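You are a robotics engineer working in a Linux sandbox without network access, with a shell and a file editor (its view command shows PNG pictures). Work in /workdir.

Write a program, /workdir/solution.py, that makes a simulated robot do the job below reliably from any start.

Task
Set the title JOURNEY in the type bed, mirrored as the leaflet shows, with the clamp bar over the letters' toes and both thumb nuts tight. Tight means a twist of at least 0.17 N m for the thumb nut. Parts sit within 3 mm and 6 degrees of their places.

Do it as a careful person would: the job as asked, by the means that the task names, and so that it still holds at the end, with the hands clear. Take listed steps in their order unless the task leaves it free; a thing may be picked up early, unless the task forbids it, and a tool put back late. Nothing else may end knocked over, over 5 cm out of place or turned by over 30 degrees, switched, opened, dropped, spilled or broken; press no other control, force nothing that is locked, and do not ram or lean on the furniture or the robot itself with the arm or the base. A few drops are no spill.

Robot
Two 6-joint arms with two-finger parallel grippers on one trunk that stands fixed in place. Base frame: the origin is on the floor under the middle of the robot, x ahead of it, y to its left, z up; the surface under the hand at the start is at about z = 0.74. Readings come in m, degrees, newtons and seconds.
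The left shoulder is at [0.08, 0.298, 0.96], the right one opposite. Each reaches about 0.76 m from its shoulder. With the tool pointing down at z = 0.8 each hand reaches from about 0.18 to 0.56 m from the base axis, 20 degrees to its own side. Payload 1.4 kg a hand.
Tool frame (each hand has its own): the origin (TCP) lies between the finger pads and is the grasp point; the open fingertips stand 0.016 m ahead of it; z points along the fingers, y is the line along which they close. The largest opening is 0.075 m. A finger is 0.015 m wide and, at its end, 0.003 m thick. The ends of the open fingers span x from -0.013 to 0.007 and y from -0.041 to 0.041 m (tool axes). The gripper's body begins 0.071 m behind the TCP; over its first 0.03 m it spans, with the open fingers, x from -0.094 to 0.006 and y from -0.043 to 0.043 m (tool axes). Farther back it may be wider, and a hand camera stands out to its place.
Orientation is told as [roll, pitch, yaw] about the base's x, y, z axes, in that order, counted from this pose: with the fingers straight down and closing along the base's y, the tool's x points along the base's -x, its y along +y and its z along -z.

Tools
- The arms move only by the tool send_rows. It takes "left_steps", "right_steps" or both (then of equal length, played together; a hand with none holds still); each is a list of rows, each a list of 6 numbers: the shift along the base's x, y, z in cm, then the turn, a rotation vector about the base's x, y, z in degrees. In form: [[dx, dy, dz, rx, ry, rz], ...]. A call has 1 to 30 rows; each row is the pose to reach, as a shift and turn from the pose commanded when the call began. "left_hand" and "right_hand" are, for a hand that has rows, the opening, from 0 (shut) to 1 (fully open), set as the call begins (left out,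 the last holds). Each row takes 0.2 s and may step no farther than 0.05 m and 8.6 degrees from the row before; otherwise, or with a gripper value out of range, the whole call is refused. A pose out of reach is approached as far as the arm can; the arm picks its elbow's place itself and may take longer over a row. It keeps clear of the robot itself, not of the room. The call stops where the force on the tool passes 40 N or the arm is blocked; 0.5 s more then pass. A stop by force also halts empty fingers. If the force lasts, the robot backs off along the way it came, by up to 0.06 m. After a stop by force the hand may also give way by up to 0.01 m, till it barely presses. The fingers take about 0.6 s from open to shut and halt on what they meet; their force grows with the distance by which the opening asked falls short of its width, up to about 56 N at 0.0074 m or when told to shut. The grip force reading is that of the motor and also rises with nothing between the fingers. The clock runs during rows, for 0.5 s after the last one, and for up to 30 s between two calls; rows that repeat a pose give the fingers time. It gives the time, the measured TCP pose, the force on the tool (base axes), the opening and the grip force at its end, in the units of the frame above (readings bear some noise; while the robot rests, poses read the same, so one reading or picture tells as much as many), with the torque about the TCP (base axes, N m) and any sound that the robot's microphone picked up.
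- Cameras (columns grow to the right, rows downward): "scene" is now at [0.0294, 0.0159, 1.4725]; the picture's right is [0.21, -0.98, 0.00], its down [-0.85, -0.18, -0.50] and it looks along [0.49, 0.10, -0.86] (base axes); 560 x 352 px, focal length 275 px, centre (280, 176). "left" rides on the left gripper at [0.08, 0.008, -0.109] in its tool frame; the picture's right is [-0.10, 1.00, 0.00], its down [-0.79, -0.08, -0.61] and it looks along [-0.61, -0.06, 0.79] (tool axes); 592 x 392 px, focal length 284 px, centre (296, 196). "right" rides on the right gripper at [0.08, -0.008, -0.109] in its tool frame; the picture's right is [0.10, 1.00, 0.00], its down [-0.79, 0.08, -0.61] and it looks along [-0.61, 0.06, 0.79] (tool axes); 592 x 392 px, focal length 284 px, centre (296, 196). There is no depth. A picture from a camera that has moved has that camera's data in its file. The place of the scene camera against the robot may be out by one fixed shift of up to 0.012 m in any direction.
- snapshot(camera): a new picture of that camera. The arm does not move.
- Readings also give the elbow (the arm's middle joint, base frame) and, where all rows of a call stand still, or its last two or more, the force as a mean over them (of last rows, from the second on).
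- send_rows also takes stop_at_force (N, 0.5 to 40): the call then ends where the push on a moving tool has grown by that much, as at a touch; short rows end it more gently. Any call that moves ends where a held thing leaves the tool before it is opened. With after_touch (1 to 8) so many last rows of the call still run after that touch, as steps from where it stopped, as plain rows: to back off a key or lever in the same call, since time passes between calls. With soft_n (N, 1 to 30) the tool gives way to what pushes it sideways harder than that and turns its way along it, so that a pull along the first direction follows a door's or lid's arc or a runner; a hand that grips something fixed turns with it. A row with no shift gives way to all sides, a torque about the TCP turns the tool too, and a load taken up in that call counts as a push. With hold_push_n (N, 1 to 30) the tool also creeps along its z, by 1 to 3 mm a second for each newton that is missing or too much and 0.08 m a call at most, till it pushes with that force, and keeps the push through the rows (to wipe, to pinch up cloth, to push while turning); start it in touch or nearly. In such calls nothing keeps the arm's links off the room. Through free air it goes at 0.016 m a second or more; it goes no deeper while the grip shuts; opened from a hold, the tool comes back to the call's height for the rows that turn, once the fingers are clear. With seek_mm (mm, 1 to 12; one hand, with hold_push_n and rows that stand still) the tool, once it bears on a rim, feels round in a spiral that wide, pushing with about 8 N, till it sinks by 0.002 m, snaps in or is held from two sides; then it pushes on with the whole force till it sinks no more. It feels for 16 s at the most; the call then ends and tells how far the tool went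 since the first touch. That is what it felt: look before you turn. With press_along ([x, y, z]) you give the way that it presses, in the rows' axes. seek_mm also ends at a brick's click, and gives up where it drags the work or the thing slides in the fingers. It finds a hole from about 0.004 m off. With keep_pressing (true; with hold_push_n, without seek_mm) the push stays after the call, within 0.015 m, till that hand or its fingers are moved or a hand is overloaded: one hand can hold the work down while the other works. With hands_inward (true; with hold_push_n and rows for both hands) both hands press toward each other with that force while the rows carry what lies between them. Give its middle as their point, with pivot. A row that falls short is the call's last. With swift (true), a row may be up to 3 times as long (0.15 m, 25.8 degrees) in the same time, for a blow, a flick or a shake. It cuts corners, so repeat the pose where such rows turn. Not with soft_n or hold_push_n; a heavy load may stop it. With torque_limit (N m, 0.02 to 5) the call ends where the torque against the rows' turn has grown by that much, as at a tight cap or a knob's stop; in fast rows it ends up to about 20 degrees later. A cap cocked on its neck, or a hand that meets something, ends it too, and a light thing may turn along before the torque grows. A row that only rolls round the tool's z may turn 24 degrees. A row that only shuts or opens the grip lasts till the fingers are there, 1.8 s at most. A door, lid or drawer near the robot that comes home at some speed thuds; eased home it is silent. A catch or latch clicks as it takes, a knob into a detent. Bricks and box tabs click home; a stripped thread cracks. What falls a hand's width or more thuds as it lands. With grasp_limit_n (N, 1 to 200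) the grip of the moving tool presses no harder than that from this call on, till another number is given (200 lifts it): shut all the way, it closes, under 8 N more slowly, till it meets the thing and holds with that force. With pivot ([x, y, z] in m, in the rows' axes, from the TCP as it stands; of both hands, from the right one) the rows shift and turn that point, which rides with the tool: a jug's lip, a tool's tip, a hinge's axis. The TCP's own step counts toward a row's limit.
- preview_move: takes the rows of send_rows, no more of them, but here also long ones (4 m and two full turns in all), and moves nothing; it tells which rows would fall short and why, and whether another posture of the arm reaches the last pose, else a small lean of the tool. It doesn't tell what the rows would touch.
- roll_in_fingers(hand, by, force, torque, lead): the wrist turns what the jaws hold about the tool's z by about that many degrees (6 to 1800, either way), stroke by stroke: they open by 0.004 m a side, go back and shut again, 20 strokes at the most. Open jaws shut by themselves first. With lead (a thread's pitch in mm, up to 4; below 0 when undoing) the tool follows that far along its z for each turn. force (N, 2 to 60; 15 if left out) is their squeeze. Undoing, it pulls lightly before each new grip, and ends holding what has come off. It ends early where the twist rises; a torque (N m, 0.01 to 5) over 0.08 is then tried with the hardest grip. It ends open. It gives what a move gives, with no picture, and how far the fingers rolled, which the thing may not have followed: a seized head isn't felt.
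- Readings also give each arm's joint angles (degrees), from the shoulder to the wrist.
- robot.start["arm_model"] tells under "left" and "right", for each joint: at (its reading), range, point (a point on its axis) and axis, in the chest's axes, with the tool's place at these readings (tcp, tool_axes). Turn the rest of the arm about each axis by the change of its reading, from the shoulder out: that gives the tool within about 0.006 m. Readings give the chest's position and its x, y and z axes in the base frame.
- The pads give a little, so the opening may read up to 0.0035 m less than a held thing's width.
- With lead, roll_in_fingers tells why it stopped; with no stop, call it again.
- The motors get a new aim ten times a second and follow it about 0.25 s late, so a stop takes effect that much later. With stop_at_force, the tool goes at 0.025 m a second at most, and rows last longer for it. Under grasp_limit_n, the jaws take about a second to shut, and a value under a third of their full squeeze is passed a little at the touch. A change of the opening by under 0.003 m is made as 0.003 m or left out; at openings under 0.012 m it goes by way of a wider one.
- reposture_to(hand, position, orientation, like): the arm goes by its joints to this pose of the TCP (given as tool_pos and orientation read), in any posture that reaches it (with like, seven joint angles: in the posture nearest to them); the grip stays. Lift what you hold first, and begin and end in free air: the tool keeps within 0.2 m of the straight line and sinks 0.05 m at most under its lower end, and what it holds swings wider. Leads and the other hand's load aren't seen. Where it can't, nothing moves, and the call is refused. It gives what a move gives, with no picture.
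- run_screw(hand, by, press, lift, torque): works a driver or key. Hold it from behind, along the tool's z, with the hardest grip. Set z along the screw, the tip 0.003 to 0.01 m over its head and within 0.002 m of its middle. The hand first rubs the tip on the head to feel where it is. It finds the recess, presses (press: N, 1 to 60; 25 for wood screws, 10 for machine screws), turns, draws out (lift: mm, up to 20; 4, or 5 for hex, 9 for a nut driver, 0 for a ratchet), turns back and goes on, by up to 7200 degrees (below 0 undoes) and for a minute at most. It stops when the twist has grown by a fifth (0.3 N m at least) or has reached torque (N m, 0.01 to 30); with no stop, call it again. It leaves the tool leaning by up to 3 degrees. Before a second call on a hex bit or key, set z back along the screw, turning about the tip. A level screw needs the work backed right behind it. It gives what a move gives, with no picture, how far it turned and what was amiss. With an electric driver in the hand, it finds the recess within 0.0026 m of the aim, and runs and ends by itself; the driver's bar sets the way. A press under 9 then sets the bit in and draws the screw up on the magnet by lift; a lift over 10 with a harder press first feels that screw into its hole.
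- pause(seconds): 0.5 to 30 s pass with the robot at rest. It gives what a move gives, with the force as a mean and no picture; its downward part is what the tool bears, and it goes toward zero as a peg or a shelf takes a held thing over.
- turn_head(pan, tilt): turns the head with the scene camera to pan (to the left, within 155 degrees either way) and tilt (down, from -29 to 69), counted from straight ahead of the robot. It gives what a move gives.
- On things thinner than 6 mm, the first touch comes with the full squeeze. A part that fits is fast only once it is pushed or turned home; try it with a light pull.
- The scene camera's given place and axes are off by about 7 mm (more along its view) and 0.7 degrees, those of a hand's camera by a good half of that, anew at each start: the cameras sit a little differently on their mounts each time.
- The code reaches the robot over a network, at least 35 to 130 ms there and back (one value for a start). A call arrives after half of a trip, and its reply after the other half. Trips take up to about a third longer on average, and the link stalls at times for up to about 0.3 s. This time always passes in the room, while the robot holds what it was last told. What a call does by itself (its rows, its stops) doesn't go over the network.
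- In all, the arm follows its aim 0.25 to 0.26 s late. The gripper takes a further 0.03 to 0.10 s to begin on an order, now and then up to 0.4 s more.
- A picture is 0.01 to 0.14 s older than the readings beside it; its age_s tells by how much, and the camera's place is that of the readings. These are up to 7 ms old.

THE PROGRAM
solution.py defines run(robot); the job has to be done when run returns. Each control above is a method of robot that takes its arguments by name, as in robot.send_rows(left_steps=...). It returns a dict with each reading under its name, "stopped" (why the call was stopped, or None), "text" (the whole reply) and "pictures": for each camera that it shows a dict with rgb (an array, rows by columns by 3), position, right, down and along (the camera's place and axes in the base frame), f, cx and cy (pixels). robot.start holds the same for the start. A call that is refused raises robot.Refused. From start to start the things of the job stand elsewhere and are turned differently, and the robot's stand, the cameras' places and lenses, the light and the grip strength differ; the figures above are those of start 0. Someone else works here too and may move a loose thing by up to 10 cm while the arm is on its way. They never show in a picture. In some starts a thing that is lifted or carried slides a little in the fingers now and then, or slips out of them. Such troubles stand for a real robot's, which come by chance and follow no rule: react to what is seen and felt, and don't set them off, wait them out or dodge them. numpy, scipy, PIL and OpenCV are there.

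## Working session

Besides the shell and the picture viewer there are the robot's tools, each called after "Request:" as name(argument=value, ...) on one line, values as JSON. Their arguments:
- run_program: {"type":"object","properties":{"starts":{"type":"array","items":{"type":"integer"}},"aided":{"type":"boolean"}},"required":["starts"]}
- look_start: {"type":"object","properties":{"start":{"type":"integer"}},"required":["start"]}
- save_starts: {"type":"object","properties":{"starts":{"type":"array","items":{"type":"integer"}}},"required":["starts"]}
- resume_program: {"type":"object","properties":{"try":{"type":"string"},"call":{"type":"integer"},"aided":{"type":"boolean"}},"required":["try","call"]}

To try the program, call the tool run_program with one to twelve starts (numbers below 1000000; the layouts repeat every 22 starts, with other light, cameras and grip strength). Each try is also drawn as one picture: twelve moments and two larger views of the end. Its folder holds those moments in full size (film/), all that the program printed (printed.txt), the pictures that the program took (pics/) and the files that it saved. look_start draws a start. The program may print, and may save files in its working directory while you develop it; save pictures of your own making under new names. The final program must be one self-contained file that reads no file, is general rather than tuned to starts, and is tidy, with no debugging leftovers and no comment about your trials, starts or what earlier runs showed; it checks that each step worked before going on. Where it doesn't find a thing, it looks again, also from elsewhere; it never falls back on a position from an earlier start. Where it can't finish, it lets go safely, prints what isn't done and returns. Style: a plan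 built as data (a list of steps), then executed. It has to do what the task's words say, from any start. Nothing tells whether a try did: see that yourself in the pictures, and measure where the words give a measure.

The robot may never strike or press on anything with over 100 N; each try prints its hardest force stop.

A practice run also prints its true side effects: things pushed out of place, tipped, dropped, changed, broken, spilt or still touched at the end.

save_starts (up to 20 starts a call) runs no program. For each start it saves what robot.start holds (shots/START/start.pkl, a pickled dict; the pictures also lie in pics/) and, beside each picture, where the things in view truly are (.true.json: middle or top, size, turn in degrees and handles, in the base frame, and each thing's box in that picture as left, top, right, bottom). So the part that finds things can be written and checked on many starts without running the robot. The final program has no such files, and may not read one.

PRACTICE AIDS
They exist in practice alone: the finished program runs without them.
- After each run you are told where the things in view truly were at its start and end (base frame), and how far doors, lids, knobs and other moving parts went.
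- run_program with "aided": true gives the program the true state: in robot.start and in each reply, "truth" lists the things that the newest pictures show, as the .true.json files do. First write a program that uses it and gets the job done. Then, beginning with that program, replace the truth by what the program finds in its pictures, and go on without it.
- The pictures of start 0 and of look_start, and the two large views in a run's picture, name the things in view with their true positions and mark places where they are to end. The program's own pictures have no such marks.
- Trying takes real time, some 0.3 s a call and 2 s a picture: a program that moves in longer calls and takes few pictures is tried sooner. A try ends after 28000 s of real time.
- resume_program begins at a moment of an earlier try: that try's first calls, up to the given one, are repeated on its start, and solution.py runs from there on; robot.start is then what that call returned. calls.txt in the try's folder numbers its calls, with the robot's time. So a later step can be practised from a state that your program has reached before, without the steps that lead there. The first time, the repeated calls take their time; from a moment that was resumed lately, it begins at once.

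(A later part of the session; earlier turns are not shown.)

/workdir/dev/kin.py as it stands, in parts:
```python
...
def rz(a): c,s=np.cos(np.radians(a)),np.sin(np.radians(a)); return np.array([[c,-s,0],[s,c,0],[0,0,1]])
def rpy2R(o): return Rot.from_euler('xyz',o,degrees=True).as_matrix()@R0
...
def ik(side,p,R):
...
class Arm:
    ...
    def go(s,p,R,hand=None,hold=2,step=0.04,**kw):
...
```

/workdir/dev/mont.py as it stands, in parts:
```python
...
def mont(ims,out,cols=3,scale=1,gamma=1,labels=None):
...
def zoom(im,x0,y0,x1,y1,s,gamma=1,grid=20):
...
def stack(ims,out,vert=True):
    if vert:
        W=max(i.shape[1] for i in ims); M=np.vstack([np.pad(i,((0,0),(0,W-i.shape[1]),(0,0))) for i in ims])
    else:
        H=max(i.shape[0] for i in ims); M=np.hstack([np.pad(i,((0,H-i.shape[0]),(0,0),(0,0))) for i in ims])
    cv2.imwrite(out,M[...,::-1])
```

View /tmp/a.png

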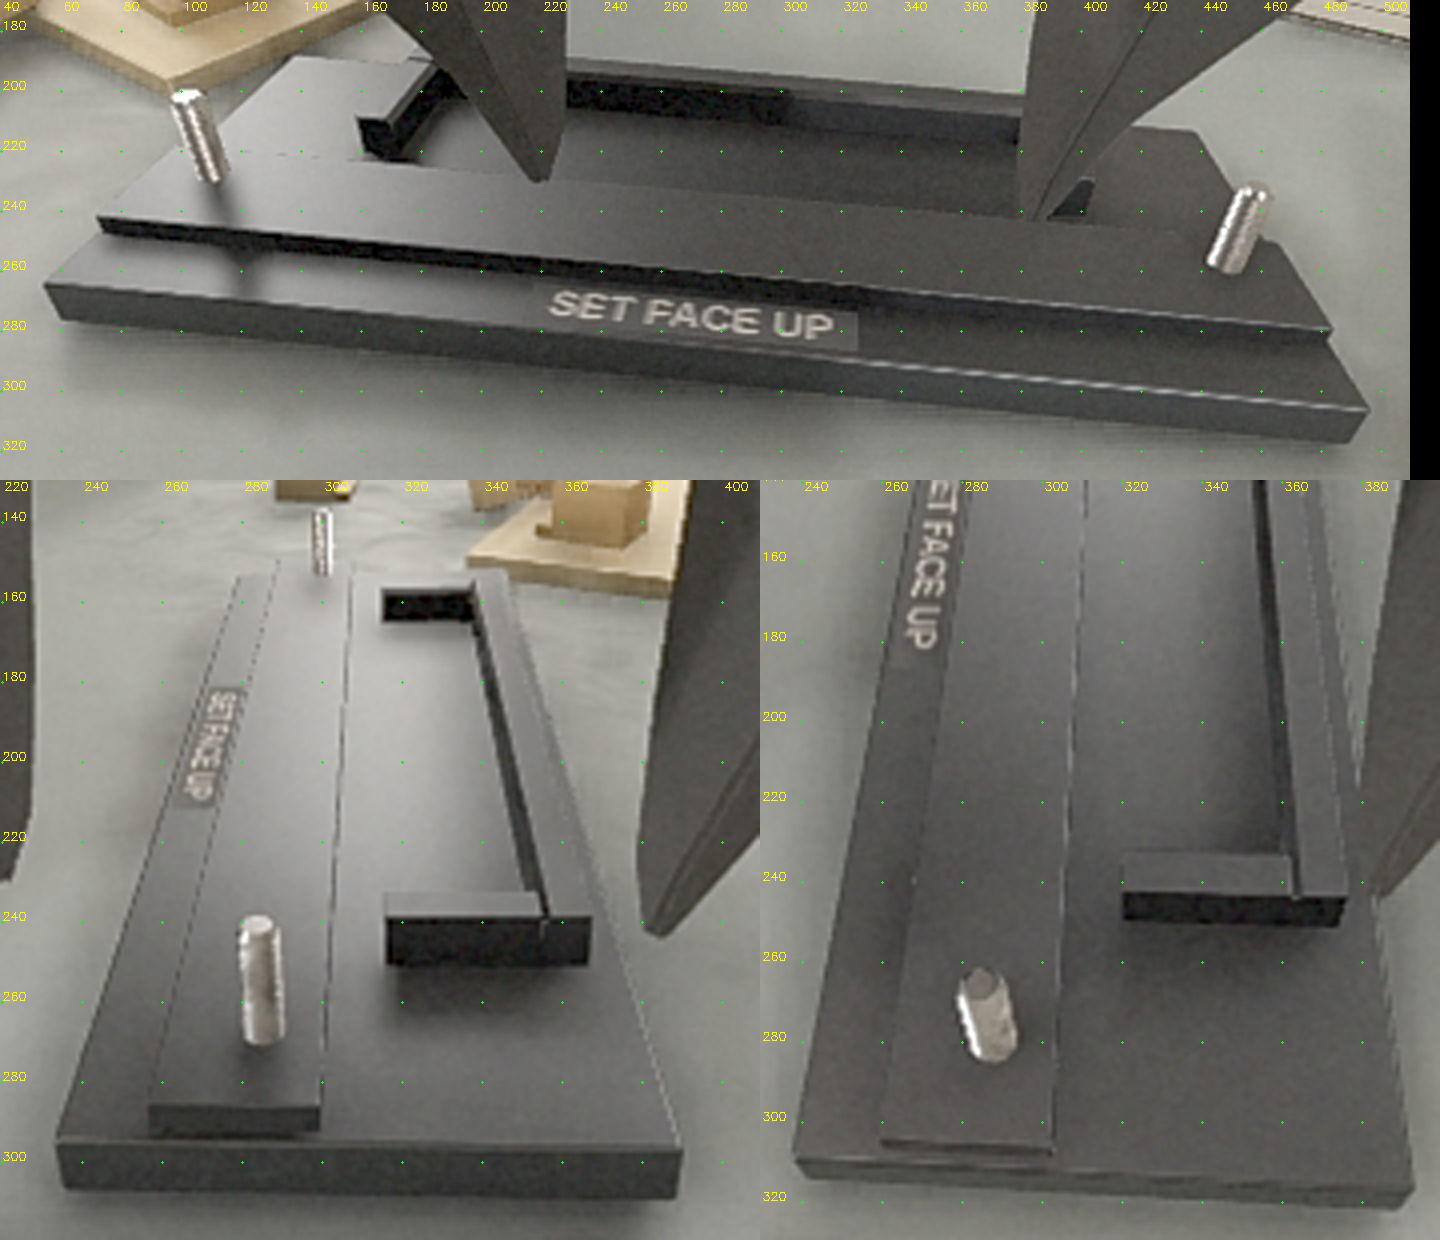

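View /tmp/b.png

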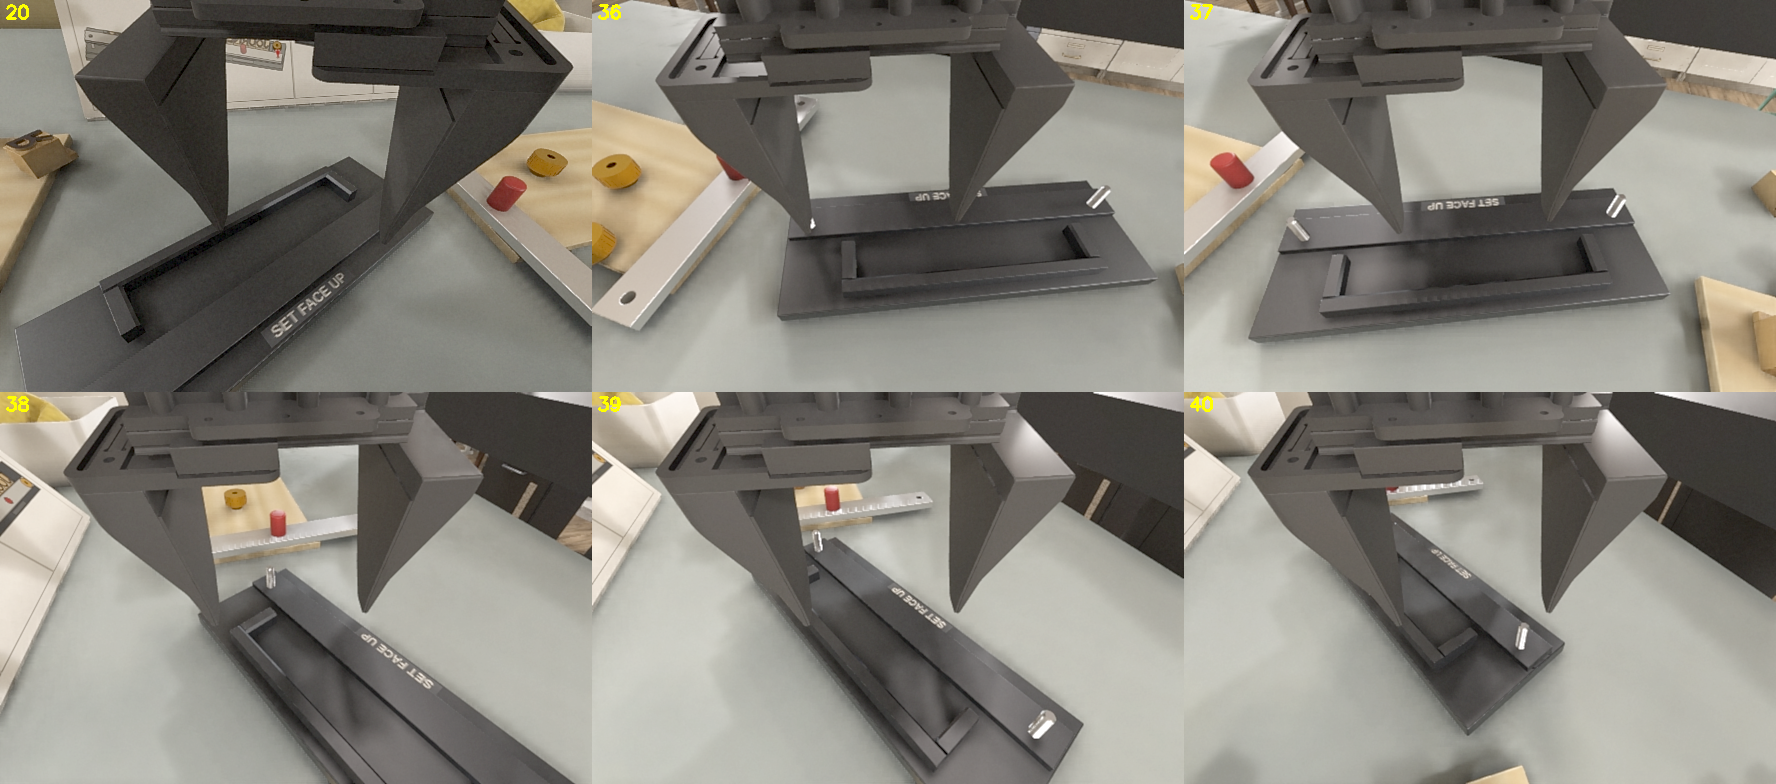

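```bash
cd /workdir; cat > /tmp/ba.py <<'E'
import sys; sys.path.insert(0,'dev')
from kin import *
from scipy.optimize import least_squares
L=pickle.load(open('runs/005_start0/log.pkl','rb'))
P0=dict(h=8,lx=113,ly0=-29,ly1=-6,lh=12,fxi=73,fxo=79,fy0=3,fyi=28,fyo=34,fh=16,sx=101,sy=-17,sh=36)
obs={9:((40,170,3,0,0),[('-117,-42,h',45,284),('-117,-42,0',63,318),('117,-42,h',1369,409),('117,-42,0',1349,443),('-117,42,h',294,57),('117,42,h',1196,132),
('-lx,ly0,lh',97,216),('-lx,ly0,h',103,233),('lx,ly0,lh',1333,328),('lx,ly0,h',1326,342),('lx,ly1,lh',1279,244),('-fxo,fy0,fh',357,117),('-fxi,fy0,fh',385,121),('-fxo,fy0,h',366,155),
('-sx,sy,sh',187,96),('-sx,sy,lh',213,174),('sx,sy,sh',1256,189),('sx,sy,lh',1226,262)]),
13:((220,130,4,0,480),[('117,-42,h',57,1140),('117,-42,0',62,1188),('117,42,h',683,1150),('117,42,0',676,1198),('-117,-42,h',239,576),('-117,42,h',504,571),
('lx,ly0,lh',149,1104),('lx,ly0,h',151,1133),('lx,ly1,lh',320,1106),('lx,ly1,h',319,1133),('-lx,ly0,lh',279,561),('-lx,ly1,lh',354,561),
('fxo,fy0,fh',386,917),('fxo,fy0,h',387,964),('fxi,fy0,fh',385,893),('fxo,fyo,fh',591,917),('fxo,fyo,h',588,964),('fxi,fyi,fh',541,892),('-fxi,fy0,fh',382,591),('-fxi,fy0,h',383,621),('-fxi,fyi,fh',472,590),
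('sx,sy,sh',258,924),('sx,sy,lh',265,1036),('-sx,sy,sh',322,510),('-sx,sy,lh',322,573)]),
11:((230,140,4,760,480),[('117,-42,h',793,1158),('117,-42,0',800,1177),('117,42,h',1414,1189),('117,42,0',1399,1208),('lx,ly0,lh',882,1139),('lx,ly1,lh',1053,1150),
('fxo,fy0,fh',1122,892),('fxo,fy0,h',1124,920),('fxi,fy0,fh',1122,852),('fxo,fyo,fh',1348,897),('fxo,fyo,h',1340,927),('fxi,fyi,fh',1292,856),('sx,sy,sh',982,983),('sx,sy,lh',995,1043)])}
keys=list(P0); ids=list(obs)
def res(x):
    P=dict(zip(keys,x)); out=[]
    for n,i in enumerate(ids):
        d=x[len(keys)+6*n:][:6]; c=L[i][2]
        Rc=Rot.from_rotvec(d[:3],degrees=True).as_matrix()@np.c_[c['right'],c['down'],c['along']]; pc=c['position']+d[3:]/1000
        (x0,y0,s,ox,oy),pts=obs[i]
        for e,X,Y in pts:
            w=rz(-65)@np.array(eval(e,{},P))/1000+[0.434,0.05,0.74]
            q=Rc.T@(w-pc); u=q[:2]/q[2]*c['f']+[296,196]
            out+=list(u-[592-(x0+(X-ox)/s),392-(y0+(Y-oy)/s)])
    return np.array(out)
r=least_squares(res,np.r_[list(P0.values()),np.zeros(18)],loss='soft_l1')
print({k:round(float(v),1) for k,v in zip(keys,r.x)}); print(r.x[len(keys):].reshape(-1,6)); print(r.fun.std(),np.abs(r.fun).max())
E
python3 /tmp/ba.py; python3 -c "
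import sys; sys.path.insert(0,'dev')
from mont import *
L=pickle.load(open('runs/005_start0/log.pkl','rb'))
f=lambda i:np.ascontiguousarray(L[i][2]['rgb'][::-1,::-1])
stack([np.hstack([zoom(f(43),255,210,335,290,6,0.8,10),zoom(f(47),385,225,475,305,6,0.8,10),zoom(f(52),425,285,525,365,6,0.8,10)]),np.hstack([zoom(f(48),345,210,435,300,6,0.8,10),zoom(f(46),275,310,355,392,6,0.8,10),zoom(f(46),40,270,140,370,6,0.8,10)[:540]][:1]+[np.pad(zoom(f(46),275,310,355,392,6,0.8,10),((0,48),(0,0),(0,0))),zoom(f(46),40,278,140,368,6,0.8,10)])],'/tmp/a.png')
"
```

```text
{'h': 9.2, 'lx': 115.6, 'ly0': -28.6, 'ly1': -5.7, 'lh': 14.2, 'fxi': 73.0, 'fxo': 79.4, 'fy0': 3.3, 'fyi': 28.4, 'fyo': 35.8, 'fh': 18.9, 'sx': 101.6, 'sy': -14.2, 'sh': 33.4}
[[ -2.2377   2.8819  -0.8326  11.6029  -5.0292  -8.1232]
 [ -2.1563   4.6112  -1.5348  -4.0367  -6.4208 -10.0331]
 [ -1.5511   3.6296  -1.8429   0.0432  -9.5252 -13.7149]]
0.4264446124088425 1.4584152454391415
```

View /tmp/a.png

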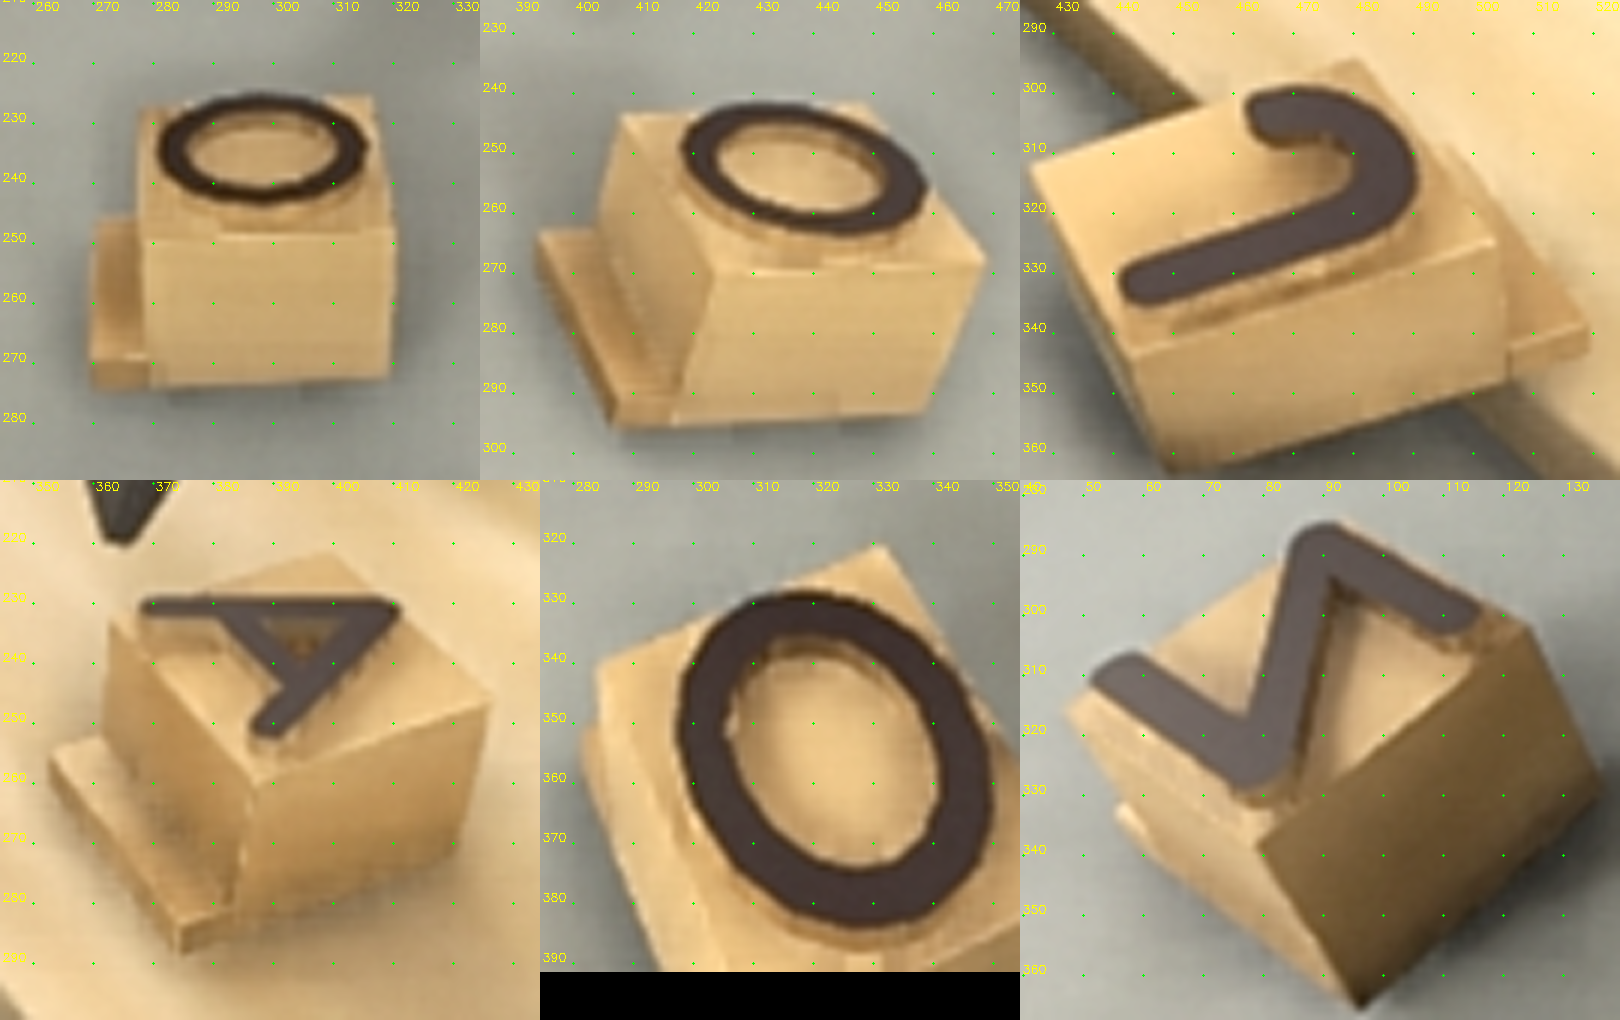

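```bash
cd /workdir; cat dev/kin.py > solution.py; cat >> solution.py <<'E'
def Q(A): return np.array(A.r[A.side+'_joint angles'])[[0,1,3,4,5,6]]
def meas(A): return np.array(A.r[A.side+'_tool_pos']),rpy2R(A.r[A.side+'_orientation'])
def run(robot):
    t0=time.time()
    L=Arm(robot,'left'); R=Arm(robot,'right')
    R.go([0.3,-0.35,0.95],rpy2R([0,0,0]))
    O=rpy2R([0,0,-65])
    L.go([0.40,0.10,0.85],O,hand=0.5)
    print(robot.preview_move(left_steps=[[0,0,0,0,0,0],[5,0,0,0,0,0]])['text'])
    # deadband test
    p0=L.p.copy()
    for ax in range(3):
        for k in [1,2,3,4,5,6,5,4,3,2,1,0,-1,-2,-1,0]:
            p=p0.copy(); p[ax]+=k*0.001
            d=(p-L.p)*100
            L.r=robot.send_rows(left_steps=[[*d,0,0,0]]*2); L.p=p
            m,Rm=meas(L)
            print(ax,k,np.round((m-p0)*1000,1),np.round(ik('left',p,O)-ik('left',m,Rm),2))
    print('wall',time.time()-t0)
    L.go([0.463,0.0635,0.80],O)
    robot.snapshot(camera='left')
    L.go([0.463,0.0635,0.755],O,stop_at_force=6,step=0.005)
    print(L.r['text'])
    robot.snapshot(camera='left')
    L.r=robot.send_rows(left_steps=[[0,0,0,0,0,0]]*2); print(L.r['text'][:400])
    L.r=robot.send_rows(left_steps=[[0,0,0.2,0,0,0]]*2); print(L.r['text'][:400])
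    L.p,_=meas(L)
    L.go(L.p,O,hand=0,hold=6)
    robot.snapshot(camera='left')
    L.go(L.p+[-0.06,0,0],O,step=0.01); print(L.r['text'][:400])
    r=robot.snapshot(camera='scene'); print(r['truth'][0])
    L.go(L.p+[-0.06,-0.03,0],rpy2R([0,0,-90]),step=0.01); print(L.r['text'][:400])
    r=robot.snapshot(camera='left'); print(r['truth'][0])
    L.go(L.p+[0,0,0.03],rpy2R([0,0,-90]),step=0.005,hold=5); print(L.r['text'][:400])
    r=robot.snapshot(camera='left'); print(r['truth'][0])
    L.go(L.p+[0,0,-0.03],rpy2R([0,0,-90]),step=0.005,hold=5); print(L.r['text'][:400])
    L.go(L.p+[0,0.0,0.0],rpy2R([0,0,-130]),step=0.01); print(L.r['text'][:400])
    L.go(L.p,L.R,hand=0.4,hold=4)
    L.go(L.p+[0,0,0.1],L.R)
    r=robot.snapshot(camera='left'); print(r['truth'][0])
    print('wall',time.time()-t0)
E
```

```text
(no output)
```

Request:
run_program(starts=[0], aided=true)

```text
start 0: the program ran to its end; ended at 76 s after 70 calls; force stops 0; side effects: none; picture: runs/006_start0/film.png
truly, at the start (base frame, m): type bed middle [0.434, 0.05, 0.758], turned -65.0 degrees; wood letter middle [0.388, 0.272, 0.756], turned 68.0 degrees; wood letter middle [0.305, 0.268, 0.752], turned 107.0 degrees; wood letter middle [0.511, 0.282, 0.76], turned -59.0 degrees; wood letter middle [0.556, 0.197, 0.76], turned 49.0 degrees; wood letter middle [0.341, 0.376, 0.752], turned 146.0 degrees; wood letter middle [0.55, 0.334, 0.76], turned -140.0 degrees; wood letter middle [0.589, 0.26, 0.76], turned 14.0 degrees; clamp bar middle [0.44, -0.123, 0.763], turned 2.0 degrees; thumb nut middle [0.525, -0.168, 0.757], turned 100.0 degrees; thumb nut middle [0.472, -0.205, 0.757], turned 157.0 degrees; spare letter middle [0.433, 0.23, 0.76], turned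 -96.0 degrees; spare letter middle [0.497, 0.35, 0.76], turned -87.0 degrees; letter board middle [0.5, 0.29, 0.744], turned -90.0 degrees; clamp board middle [0.465, -0.232, 0.744], turned -90.0 degrees
truly, at the end (base frame, m): type bed middle [0.336, 0.029, 0.758], turned -97.0 degrees; wood letter middle [0.388, 0.272, 0.756], turned 68.0 degrees; wood letter middle [0.305, 0.268, 0.752], turned 107.0 degrees; clamp bar middle [0.44, -0.123, 0.763], turned 2.0 degrees; thumb nut middle [0.525, -0.168, 0.757], turned 100.0 degrees; thumb nut middle [0.472, -0.205, 0.757], turned 157.0 degrees; spare letter middle [0.433, 0.23, 0.76], turned -96.0 degrees; clamp board middle [0.465, -0.232, 0.744], turned -90.0 degrees; letter board middle [0.5, 0.29, 0.744], turned -90.0 degrees; title leaflet middle [0.729, -0.018, 0.873], turned -89.0 degrees
p: 0.0079
left_gripper_force: 55.6
left_joint angles: [45.4, 44.6, 0.0, 89.3, 34.8, 94.6, -44.4]
left_elbow: [0.204, 0.1539, 1.148]
right_tool_pos: [0.2999, -0.3512, 0.9509]
right_orient
{'name': 'type bed', 'centre': [0.379, 0.023, 0.763], 'size': [0.234, 0.084, 0.036], 'yaw': -90.0, 'tilt': 9, 'foot_top_z': [0.739, 0.788]}
left cmd [0.3436 0.0326 0.8   ] [  0.   0. -90.] got [0.3629, 0.0261, 0.7797] [3.3, -2.6, -89.4] None [4.0, -0.8, -12.4] 0.0079 67.7
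time_s: 67.7
left_tool_pos: [0.3629, 0.0261, 0.7797]
left_orientation: [3.3, -2.6, -89.4]
left_contact_force: [4.0, -0.8, -12.4]
left_mean force: [4.12, -1.26, -12.39]
left_torque: [-0.07, -0.25, 0.09]
left_finger_gap: 0.0079
left_gripper_force: 56.1
left_joint angles: [46.6, 44.3, 0.0, 89.9, 41.6, 90.7, -42.7]
left_elbow: [0.2, 0.1509, 1.1492]
right_tool_pos: [0.2999, -0.3512, 0.9509]
right_orien
{'name': 'type bed', 'centre': [0.338, 0.03, 0.761], 'size': [0.234, 0.084, 0.036], 'yaw': -89.0, 'tilt': 5, 'foot_top_z': [0.739, 0.782]}
left cmd [0.3436 0.0326 0.77  ] [  0.   0. -90.] got [0.3627, 0.0257, 0.7736] [3.7, -2.7, -89.3] None [3.0, 0.6, -1.0] 0.0079 70.7
time_s: 70.7
left_tool_pos: [0.3627, 0.0257, 0.7736]
left_orientation: [3.7, -2.7, -89.3]
left_contact_force: [3.0, 0.6, -1.0]
left_mean force: [4.13, -0.09, -0.47]
left_torque: [0.13, 0.4, 0.23]
left_finger_gap: 0.0079
left_gripper_force: 56.2
left_joint angles: [46.7, 44.8, 0.0, 90.5, 40.2, 90.9, -42.5]
left_elbow: [0.2009, 0.15, 1.1469]
right_tool_pos: [0.2999, -0.3512, 0.9509]
right_orientatio
left cmd [0.3436 0.0326 0.77  ] [   0.    0. -130.] got [0.3615, 0.0227, 0.7754] [4.8, -2.3, -121.7] None [2.6, -0.7, 0.1] 0.0154 72.9
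time_s: 72.9
left_tool_pos: [0.3615, 0.0227, 0.7754]
left_orientation: [4.8, -2.3, -121.7]
left_contact_force: [2.6, -0.7, 0.1]
left_mean force: [2.41, -1.84, 0.24]
left_torque: [-0.21, 0.23, 1.17]
left_finger_gap: 0.0154
left_gripper_force: 56.0
left_joint angles: [48.2, 40.4, 0.0, 98.2, 36.0, 89.2, -73.4]
left_elbow: [0.1869, 0.1572, 1.1612]
right_tool_pos: [0.2999, -0.3512, 0.9509]
right_orient
left cmd [0.3436 0.0326 0.77  ] [   0.    0. -130.] got [0.3579, 0.024, 0.7757] [3.3, -0.1, -129.1] None [1.7, -0.7, 1.7] 0.0306 74.6
left cmd [0.3436 0.0326 0.87  ] [   0.    0. -130.] got [0.3448, 0.0349, 0.8687] [-0.2, 0.1, -129.6] None [-0.3, -0.2, -0.7] 0.0304 76.2
{'name': 'type bed', 'centre': [0.336, 0.029, 0.758], 'size': [0.234, 0.084, 0.036], 'yaw': -97.0, 'tilt': 0, 'foot_top_z': [0.74, 0.776]}
wall 76.1199893951416
```

```bash
cd /workdir; d=$(ls -d runs/*|tail -1); cut -c1-200 $d/printed.txt | grep -v -E "^(right_|chest|head|time_s|left_elbow|left_joint|left_orient|left_tool|left_contact)"
```

```text
right cmd [ 0.3  -0.35  0.95] [0. 0. 0.] got [0.2994, -0.351, 0.9507] [-0.5, 0.1, 0.0] None [0.0, 0.2, -0.3] 0.075 2.6
left cmd [0.4  0.1  0.85] [  0.   0. -65.] got [0.3997, 0.1007, 0.8521] [0.2, -0.1, -64.9] None [-1.4, 0.9, -0.2] 0.0381 5.3
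every row is in reach
0 1 [0.5 0.1 1. ] [-0.06  0.35 -0.34  0.18 -0.12 -0.16]
0 2 [1.  0.2 1.2] [-0.09  0.47 -0.5   0.22 -0.12 -0.19]
0 3 [ 1.9 -0.5  1.1] [-0.17  0.4  -0.4   0.19 -0.12 -0.27]
0 4 [ 3.1 -0.7  1.2] [-0.22  0.4  -0.38  0.22 -0.2  -0.22]
0 5 [ 3.4 -0.2  1.3] [-0.08  0.39 -0.35 -0.01  0.14 -0.18]
0 6 [ 4.9 -1.1  0.7] [-0.15  0.28 -0.28  0.17  0.1  -0.25]
0 5 [ 4.9 -1.2  0.7] [-0.09  0.08  0.07  0.03  0.1  -0.19]
0 4 [ 3.6 -0.4 -0.5] [-0.03 -0.07 -0.    0.02  0.09 -0.13]
0 3 [ 2.7 -0.1 -0.5] [ 0.01 -0.18  0.16 -0.18  0.12  0.01]
0 2 [ 1.9 -0.2 -0.9] [-0.   -0.34  0.33 -0.27  0.07 -0.  ]
0 1 [ 0.2  1.1 -1.8] [ 0.1  -0.24 -0.07 -0.1   0.1   0.1 ]
0 0 [ 0.   0.6 -2.1] [ 0.1  -0.47  0.24 -0.19  0.1   0.2 ]
0 -1 [-1.2  0.8 -1.9] [ 0.1  -0.39  0.16 -0.18  0.1   0.2 ]
0 -2 [-2.2  1.1 -1.7] [ 0.18 -0.4   0.21 -0.28  0.19  0.18]
0 -1 [-2.2  1.4 -1.8] [ 0.12 -0.26 -0.05 -0.23  0.13  0.12]
0 0 [-1.7  1.  -1.3] [ 0.02 -0.05 -0.28 -0.08  0.1   0.02]
1 1 [-1.5  1.3 -1.4] [-0.04 -0.18 -0.08 -0.15  0.1  -0.04]
1 2 [-1.2  1.7 -1.1] [-0.05 -0.22  0.07 -0.18  0.15 -0.15]
1 3 [-1.   2.5 -1.3] [-0.08 -0.38  0.28 -0.31  0.1  -0.18]
1 4 [-1.1  3.2 -2.1] [-0.12 -0.45  0.21 -0.17  0.1  -0.22]
1 5 [-1.1  4.5 -2.3] [-0.08 -0.56  0.33 -0.32  0.13 -0.18]
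1 6 [-1.5  5.  -2.1] [-0.16 -0.54  0.33 -0.35  0.13 -0.26]
1 5 [-1.1  4.7 -1.7] [-0.07 -0.36  0.15 -0.2   0.1  -0.17]
1 4 [-1.1  4.7 -1.7] [ 0.04 -0.24 -0.06 -0.12  0.1  -0.06]
1 3 [-0.7  3.6 -0.6] [ 0.04 -0.11 -0.   -0.17  0.07  0.04]
1 2 [-0.5  2.7 -0.3] [ 0.09 -0.02 -0.05 -0.12  0.12  0.09]
1 1 [0.1 1.3 0. ] [ 0.09  0.06 -0.08  0.05  0.14  0.09]
1 0 [0.3 0.4 1.1] [ 0.12  0.1   0.1  -0.17  0.14  0.12]
1 -1 [0.2 0.1 1.2] [ 0.19  0.22 -0.07 -0.12  0.14  0.19]
1 -2 [ 0.5 -1.8  1.1] [ 0.1   0.18 -0.01  0.    0.1   0.1 ]
1 -1 [ 0.6 -0.3  0.5] [ 0.18  0.04  0.07 -0.08  0.14  0.08]
1 0 [ 0.7 -0.1  0.5] [ 0.1  -0.08  0.28 -0.16  0.14  0.  ]
2 1 [ 0.4 -0.4  0.6] [ 0.04 -0.12  0.12  0.03  0.14  0.04]
2 2 [-0.3 -0.2  0.4] [ 0.   -0.26  0.05  0.03  0.12  0.  ]
2 3 [-0.6 -0.1  0.8] [-0.01 -0.23 -0.15  0.19  0.12 -0.01]
2 4 [-1.2  0.6  0.7] [ 0.02 -0.32 -0.29  0.2   0.1   0.02]
2 5 [-1.9  0.8  1.3] [ 0.   -0.33 -0.4   0.17  0.13 -0.  ]
2 6 [-0.9  0.5  3. ] [ 0.03 -0.37 -0.14  0.1   0.1   0.03]
2 5 [-0.6  0.5  3. ] [ 0.05 -0.36  0.09 -0.14  0.1   0.05]
2 4 [-1.1  0.7  2.3] [ 0.04 -0.22 -0.08 -0.11  0.1   0.03]
2 3 [-1.1  0.6  2.2] [ 0.02 -0.18  0.06 -0.29  0.1   0.02]
2 2 [-0.5 -0.1  1.8] [-0.   -0.12  0.13 -0.21  0.12 -0.  ]
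2 1 [-0.1  0.4  1.7] [ 0.09 -0.08  0.28 -0.39  0.12 -0.01]
2 0 [ 0.1 -0.4  1.1] [-0.   -0.05  0.34 -0.34  0.09 -0.  ]
2 -1 [ 0.6 -0.6  1. ] [ 0.03 -0.02  0.52 -0.47  0.14  0.03]
2 -2 [ 0.8 -0.6  0.2] [ 0.03  0.1   0.39 -0.32  0.1   0.03]
2 -1 [ 0.1  0.1 -0.9] [ 0.05 -0.05  0.11 -0.11  0.09  0.05]
2 0 [-0.1  0.2 -0.8] [ 0.08 -0.11 -0.    0.01  0.17  0.08]
wall 42.255248069763184
left cmd [0.463  0.0635 0.8   ] [  0.   0. -65.] got [0.4639, 0.0624, 0.8009] [0.1, -0.4, -65.0] None [0.2, -1.2, 0.5] 0.0381 53.0
left cmd [0.463  0.0635 0.755 ] [  0.   0. -65.] got [0.4636, 0.0625, 0.7699] [0.0, -0.2, -64.9] stopped in row 12 (left hand): the force on the tool changed by as much as was asked; the commanded pos
left_mean force: [1.07, -1.34, 6.82]
left_torque: [0.04, 0.05, -0.02]
left_finger_gap: 0.0381
left_gripper_force: 0.0
left joints allow a turn about the tool's z of: [80.0, -150.0]
stopped in row 12 (left hand): the force on the tool changed by as much as was asked; the commanded pose now lies on the row's line, as far along as the tool got
left_mean force: [-0.02, -0.05, 0.23]
left_torque: [0.0, 0.02, 0.0]
left_finger_gap: 0.0381
left_gripper_force: 0.0
left_torque: [0.05, 0.02, 0.01]
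left_finger_gap: 0.0381
left_gripper_force: 0.1
left cmd [0.4636 0.0626 0.77  ] [  0.   0. -65.] got [0.4609, 0.0615, 0.7708] [-0.6, -0.1, -64.5] None [0.2, -0.7, 0.8] 0.0079 60.0
left cmd [0.4036 0.0626 0.77  ] [  0.   0. -65.] got [0.4517, 0.0574, 0.7767] [7.2, -6.8, -64.9] None [9.1, 0.2, -0.1] 0.0079 62.3
left_mean force: [9.89, -0.37, -0.55]
left_torque: [-0.13, 0.34, 0.1]
left_finger_gap: 0.0079
left_gripper_force: 56.0
{'name': 'type bed', 'centre': [0.432, 0.049, 0.761], 'size': [0.234, 0.084, 0.036], 'yaw': -65.0, 'tilt': 5, 'foot_top_z': [0.739, 0.783]}
left cmd [0.3436 0.0326 0.77  ] [  0.   0. -90.] got [0.3994, 0.0181, 0.7824] [11.2, -4.8, -89.8] None [9.6, -0.3, -0.7] 0.0079 64.7
left_mean force: [10.52, -0.22, -0.24]
left_torque: [-0.1, 0.26, 0.03]
left_finger_gap: 0.0079
left_gripper_force: 55.6
{'name': 'type bed', 'centre': [0.379, 0.023, 0.763], 'size': [0.234, 0.084, 0.036], 'yaw': -90.0, 'tilt': 9, 'foot_top_z': [0.739, 0.788]}
left cmd [0.3436 0.0326 0.8   ] [  0.   0. -90.] got [0.3629, 0.0261, 0.7797] [3.3, -2.6, -89.4] None [4.0, -0.8, -12.4] 0.0079 67.7
left_mean force: [4.12, -1.26, -12.39]
left_torque: [-0.07, -0.25, 0.09]
left_finger_gap: 0.0079
left_gripper_force: 56.1
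{'name': 'type bed', 'centre': [0.338, 0.03, 0.761], 'size': [0.234, 0.084, 0.036], 'yaw': -89.0, 'tilt': 5, 'foot_top_z': [0.739, 0.782]}
left cmd [0.3436 0.0326 0.77  ] [  0.   0. -90.] got [0.3627, 0.0257, 0.7736] [3.7, -2.7, -89.3] None [3.0, 0.6, -1.0] 0.0079 70.7
left_mean force: [4.13, -0.09, -0.47]
left_torque: [0.13, 0.4, 0.23]
left_finger_gap: 0.0079
left_gripper_force: 56.2
left cmd [0.3436 0.0326 0.77  ] [   0.    0. -130.] got [0.3615, 0.0227, 0.7754] [4.8, -2.3, -121.7] None [2.6, -0.7, 0.1] 0.0154 72.9
left_mean force: [2.41, -1.84, 0.24]
left_torque: [-0.21, 0.23, 1.17]
left_finger_gap: 0.0154
left_gripper_force: 56.0
left cmd [0.3436 0.0326 0.77  ] [   0.    0. -130.] got [0.3579, 0.024, 0.7757] [3.3, -0.1, -129.1] None [1.7, -0.7, 1.7] 0.0306 74.6
left cmd [0.3436 0.0326 0.87  ] [   0.    0. -130.] got [0.3448, 0.0349, 0.8687] [-0.2, 0.1, -129.6] None [-0.3, -0.2, -0.7] 0.0304 76.2
{'name': 'type bed', 'centre': [0.336, 0.029, 0.758], 'size': [0.234, 0.084, 0.036], 'yaw': -97.0, 'tilt': 0, 'foot_top_z': [0.74, 0.776]}
wall 76.1199893951416
```

```bash
cd /workdir; cat > dev/eng.py <<'E'
import numpy as np, cv2, pickle
from scipy.spatial.transform import Rotation as Rot
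from kin import *
MM=1e-3
def unit(v): v=np.asarray(v,float); return v/np.maximum(np.linalg.norm(v,axis=-1,keepdims=True),1e-12)
def pose(R=np.eye(3),p=(0,0,0)):
    T=np.eye(4); T[:3,:3]=R; T[:3,3]=p; return T
def inv(T): return pose(T[:3,:3].T,-T[:3,:3].T@T[:3,3])
def at(T,P): return np.asarray(P)@T[:3,:3].T+T[:3,3]
def nudge(T,d):
    return pose(cv2.Rodrigues(np.asarray(d[:3],float))[0]@T[:3,:3],T[:3,3]+d[3:])
def apart(A,B):
    return np.r_[cv2.Rodrigues(A[:3,:3]@B[:3,:3].T)[0].ravel(),A[:3,3]-B[:3,3]]
class Shape:
    def __init__(s,step):
        s.step=step; s.pts=np.zeros((0,3)); s.tan=np.zeros((0,3)); s.out=np.zeros((0,3)); s.boxes=[]; s.cyls=[]; s.tag=np.zeros(0,int); s.n=0
    def add(s,p,t,o):
        s.pts=np.r_[s.pts,p]; s.tan=np.r_[s.tan,np.broadcast_to(unit(t),p.shape)]; s.out=np.r_[s.out,np.broadcast_to(unit(o),p.shape)]
        s.tag=np.r_[s.tag,np.full(len(p),s.n)]; s.n+=1
    def line(s,a,b,o,n=None):
        a,b=np.array(a)*MM,np.array(b)*MM
        n=n or max(2,round(np.linalg.norm(b-a)/s.step))
        s.add(a+np.outer((np.arange(n)+.5)/n,b-a),b-a,o)
    def prism(s,poly,axis,lo,hi,rests=False):
        def P(q,h): return np.roll([h,q[0],q[1]],axis)
        poly=np.array(poly,float); e=np.roll(poly,-1,0)-poly; nr=unit(np.c_[e[:,1],-e[:,0]])
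        for i,q in enumerate(poly):
            s.line(P(q,hi),P(q+e[i],hi),P(nr[i],1)); s.line(P(q,lo),P(q+e[i],lo),P(nr[i],1 if rests else -1))
            s.line(P(q,lo),P(q,hi),P(nr[i]+nr[i-1],0))
    def box(s,lo,hi): s.boxes.append(np.array([lo,hi])*MM)
    def ring(s,c,r,up,n=None,side=1):
        n=n or max(12,round(2*np.pi*r*MM/s.step)); a=np.arange(n)*2*np.pi/n; d=np.c_[np.cos(a),np.sin(a),0*a]
        s.add((np.array(c)+r*d)*MM,np.cross([0,0,1],d),d*side+[0,0,up])
    def cyl(s,x,y,r,z0,z1): s.cyls.append(np.array([x,y,r,z0,z1])*MM)
    def blocks(s,P,eye):
        d=eye-P; d[np.abs(d)<1e-9]=1e-9; hit=np.zeros(len(P),bool)
        for b in s.boxes:
            t=(b[:,None]-P)/d
            hit|=np.maximum(t.min(0).max(1),0)<t.max(0).min(1)
        for x,y,r,z0,z1 in s.cyls:
            q=P[:,:2]-[x,y]; a=(d[:,:2]**2).sum(1); b=(q*d[:,:2]).sum(1); disc=b*b-a*((q*q).sum(1)-r*r)
            root=np.sqrt(np.maximum(disc,0)); tz=(np.array([[z0],[z1]])-P[:,2])/d[:,2]
            hit|=(disc>0)&(np.maximum(np.maximum((-b-root)/a,tz.min(0)),0)<np.minimum((-b+root)/a,tz.max(0)))
        return hit
    def seen(s,eye,all_=False):
        P,T,O=[s.pts],[s.tan],[s.out]
        for x,y,r,z0,z1 in s.cyls:
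            v=eye[:2]-[x,y]; a=np.arccos(min(1,r/np.linalg.norm(v))); z=z0+(z1-z0)*(np.arange(8)+.5)/8
            for k in (-a,a):
                k+=np.arctan2(v[1],v[0]); o=np.array([np.cos(k),np.sin(k),0])
                P.append(np.c_[np.full(8,x+r*o[0]),np.full(8,y+r*o[1]),z]); T.append(np.tile([0,0,1.],(8,1))); O.append(np.tile(o,(8,1)))
        P,T,O=np.vstack(P),np.vstack(T),np.vstack(O)
        v=~s.blocks(P+O*5e-5,eye)
        if all_: return P,T,v
        return P[v],T[v]
def rect(x0,x1,y0,y1): return [(x0,y0),(x1,y0),(x1,y1),(x0,y1)]
BED0=dict(bx=117,by=42,h=9.5,lx=115.6,ly0=-28.6,ly1=-5.7,lh=14.5,fxi=73,fxo=79.4,fy0=3.3,fyi=28.4,fyo=35.8,fh=19.5,sx=101.6,sy=-14.2,sh=34,sr=3)
def make_bed(bx,by,h,lx,ly0,ly1,lh,fxi,fxo,fy0,fyi,fyo,fh,sx,sy,sh,sr,step=4e-3):
    s=Shape(step)
    s.prism(rect(-bx,bx,-by,by),2,0,h); s.box((-bx,-by,0),(bx,by,h))
    s.prism(rect(-lx,lx,ly0,ly1),2,h,lh,True); s.box((-lx,ly0,h),(lx,ly1,lh))
    s.prism([(-fxo,fy0),(-fxi,fy0),(-fxi,fyi),(fxi,fyi),(fxi,fy0),(fxo,fy0),(fxo,fyo),(-fxo,fyo)],2,h,fh,True)
    s.box((-fxo,fyi,h),(fxo,fyo,fh))
    for k in (-1,1):
        s.box((k*fxi,fy0,h),(k*fxo,fyi,fh)); s.cyl(k*sx,sy,sr,lh,sh); s.ring((k*sx,sy,lh),sr,1)
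    return s
class View:
    def __init__(s,pic,T=None):
        s.rgb=pic['rgb']; s.f=pic['f']; s.c=np.array([pic['cx'],pic['cy']])-.5
        s.T=pose(Rot.from_matrix(np.c_[pic['right'],pic['down'],pic['along']]).as_matrix(),pic['position']) if T is None else T
        s.log=cv2.GaussianBlur(np.log(s.rgb.astype(np.float32)+25),(0,0),0.7)
        s.free=np.ones(s.rgb.shape[:2],np.uint8); s.free[[0,1,-2,-1]]=0; s.free[:,[0,1,-2,-1]]=0
    def pix(s,P):
        q=(P-s.T[:3,3])@s.T[:3,:3]; return q[...,:2]/np.maximum(q[...,2:],1e-3)*s.f+s.c
    def ray(s,u):
        u=(np.asarray(u,float)-s.c)/s.f; return np.concatenate([u,np.ones(u.shape[:-1]+(1,))],-1)@s.T[:3,:3].T
    def onplane(s,u,z):
        d=s.ray(u); return s.T[:3,3]+d*((z-s.T[2,3])/d[...,2:])
    def clear(s,u): return sample(s.free,u,cv2.INTER_NEAREST)>0
def sample(im,u,how=cv2.INTER_LINEAR):
    u=np.asarray(u,np.float32); sh=u.shape[:-1]
    if u.size==0: return np.zeros(sh+im.shape[2:],im.dtype)
    return cv2.remap(im,u.reshape(sh[0],-1,2),None,how).reshape(sh+im.shape[2:])
def probe(v,P,Tn,reach,sigma):
    u=v.pix(P); t=unit(v.pix(P+Tn*1e-4)-u); n=np.c_[-t[:,1],t[:,0]]
    k=np.arange(-reach-1,reach+1.01,0.5)
    g=u[:,None]+k[None,:,None]*n[:,None]
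    pr=sum(sample(v.log,g+a*t[:,None]) for a in (-1.3,0,1.3))/3
    d=np.linalg.norm(pr[:,2:]-pr[:,:-2],axis=2); k=k[1:-1]
    d*=v.clear(g)[:,1:-1]
    peak=(d[:,1:-1]>d[:,:-2])&(d[:,1:-1]>=d[:,2:])&(d[:,:-2]>0)&(d[:,2:]>0)
    off=k[1:-1]+0.25*(d[:,:-2]-d[:,2:])/np.minimum(d[:,:-2]-2*d[:,1:-1]+d[:,2:],-1e-6)*peak
    dd=d[:,1:-1]**2
    w=peak*dd/(dd+0.06**2)*np.exp(-.5*(off/sigma)**2)
    j=w.argmax(1); i=np.arange(len(j))
    return u,n,off[i,j],w[i,j]
def visible(v,shape,T):
    P,Tn=shape.seen(at(inv(T),v.T[:3,3])); P=at(T,P); Tn=Tn@T[:3,:3].T
    k=v.clear(v.pix(P)); return P[k],Tn[k]
def fit(v,shape,T,info,sigmas=(6,4,3,2,1.5,1,1),T0=None):
    T0=T if T0 is None else T0; score=0
    for sg in sigmas:
        P,Tn=visible(v,shape,T)
        if len(P)<8: return T,0
        u,n,off,w=probe(v,P,Tn,np.ceil(2.2*sg),sg)
        q=(P-v.T[:3,3])@v.T[:3,:3]
        G=(np.c_[n,-(n*q[:,:2]).sum(1)/q[:,2]]*v.f/q[:,2:])@v.T[:3,:3].T
        J=np.c_[np.cross(P-T[:3,3],G),G]
        W=w/(0.7*sg)**2; d=np.zeros(6)
        for _ in range(3):
            Wk=W if _==0 else w/(0.7*sg)**2/(1+((off-J@d)/(0.5*sg))**2)
            d=np.linalg.solve(J.T@(J*Wk[:,None])+info,J.T@(Wk*off)-info@apart(T,T0))
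        T=nudge(T,d); score=w.mean()
    return T,score
def prior(deg,mm): return np.diag(1/np.r_[np.radians(np.broadcast_to(deg,3)),np.broadcast_to(mm,3)*MM]**2)
def draw(v,items,s=2,gamma=0.6,crop=None):
    im=cv2.resize((255*(v.rgb/255.)**gamma).astype(np.uint8),None,fx=s,fy=s,interpolation=cv2.INTER_CUBIC)
    for shape,T,col in items:
        for u in v.pix(visible(v,shape,T)[0]): cv2.circle(im,tuple(np.round(((u+.5)*s-.5)*16).astype(int).tolist()),8,col,-1,cv2.LINE_AA,4)
    if crop is not None: x0,y0,x1,y1=[int(c) for c in crop]; im=im[max(0,y0*s):y1*s,max(0,x0*s):x1*s]
    return im[::-1,::-1].copy()
E
cat > /tmp/t.py <<'E'
import sys; sys.path.insert(0,'dev')
from eng import *; from mont import *
L=pickle.load(open('runs/005_start0/log.pkl','rb'))
# gripper mask from temporal statistics
for side in ('left','right'):
    S=np.array([l[2]['rgb'] for l in L if l[1]==side and l[0]!='fing']).mean(3)
    m=(np.percentile(S,85,axis=0)<75).astype(np.uint8); m=cv2.morphologyEx(m,cv2.MORPH_CLOSE,np.ones((9,9)))
    np.save(f'/tmp/mask_{side}.npy',cv2.dilate(m,np.ones((7,7))))
bed=make_bed(**BED0); T0=pose(rz(-65),[0.434,0.05,0.74]); ims=[]; out=[]
rng=np.random.default_rng(0)
for i,l in enumerate(L):
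    if l[0]!='bed' and i not in (41,45,46,21,23): continue
    v=View(l[2]); v.free&=1-np.load(f'/tmp/mask_{l[1]}.npy')
    best=(None,0)
    for k in range(60):
        d=np.r_[rng.normal(0,0.03,3),rng.normal(0,0.005,3)]
        T,sc=fit(v,bed,nudge(T0,d),prior(5,15),(8,6,4,4,3,3,2,2,1.5,1,1),T0)
        if sc>best[1]: best=T,sc
    d=apart(best[0],T0); print(i,l[1],round(best[1],2),np.degrees(d[:3]),d[3:]*1000)
    out.append((i,best[0]))
    ims.append(draw(v,[(bed,best[0],(255,0,0))],1))
pickle.dump(out,open('/tmp/bedfits.pkl','wb'))
mont(ims[::2],'/tmp/a.png',cols=4,scale=0.75)
E
time python3 /tmp/t.py
```

```text
8 right 0.58 [ 3.9462 -1.2884  3.96  ] [-3.351   5.653  14.6903]
9 right 0.56 [ 6.2787 -4.633   3.6761] [ 5.0816  6.3481 11.6927]
10 right 0.59 [ 3.1297 -3.7312  0.6692] [ 3.0004 -5.1954 15.4704]
11 right 0.7 [ 2.0533 -1.3903  1.5384] [ 6.9911 10.0467 14.2681]
12 right 0.36 [ 4.1852 -0.8157  1.4736] [-11.2829  14.1888 -45.8257]
13 right 0.75 [ 1.9106 -3.6136  1.4463] [8.5759 8.875  9.6612]
14 right 0.53 [-2.9424  8.7857  1.8319] [ 5.6694 10.3183 -0.0278]
15 right 0.54 [-2.4989  9.9116  2.0114] [ 4.5196 15.9828  0.5591]
16 right 0.6 [2.3615 2.0325 2.4822] [ 2.3477 11.372   2.3633]
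17 right 0.57 [2.9716 1.8832 2.2918] [6.3553 8.1025 0.7781]
18 right 0.52 [1.3434 1.2023 1.5194] [16.192  -5.7259  2.8844]
19 right 0.62 [ 4.484  -7.9091  1.1955] [2.3872 8.7351 4.3125]
20 right 0.56 [ 4.8172 -5.0301  1.8852] [2.5941 7.1091 6.3321]
21 right 0.65 [ 0.5713 -4.837   0.6681] [-2.7327  0.1224  9.7083]
23 right 0.67 [-1.7761 -0.9236  1.3016] [ 1.3262 15.697   1.7223]
36 left 0.71 [-0.6297 -2.0143  0.6211] [ -4.0654 -11.2187   0.5007]
37 left 0.72 [-0.5569 -2.3045  0.8764] [-2.2366 -8.4958  2.2307]
38 left 0.79 [-0.0842 -2.4505  0.7159] [  0.3975 -12.5614   0.8842]
39 left 0.78 [-0.3468 -2.5219  1.0644] [ 1.8031 -9.5062  1.6351]
40 left 0.76 [ 0.2386 -2.0783  0.8441] [ 2.9642 -7.891   1.733 ]
41 left 0.76 [ 2.1687 -3.6842  1.2371] [18.2351 -3.9511 -6.1761]
45 left 0.78 [ 1.6033 -3.1528  0.9553] [ 7.7825  3.8951 -7.2397]
46 left 0.78 [ 0.4106 -2.2353  1.2619] [10.4404  3.8098  5.9295]
real	0m38.828s
user	0m38.466s
sys	0m0.308s
```

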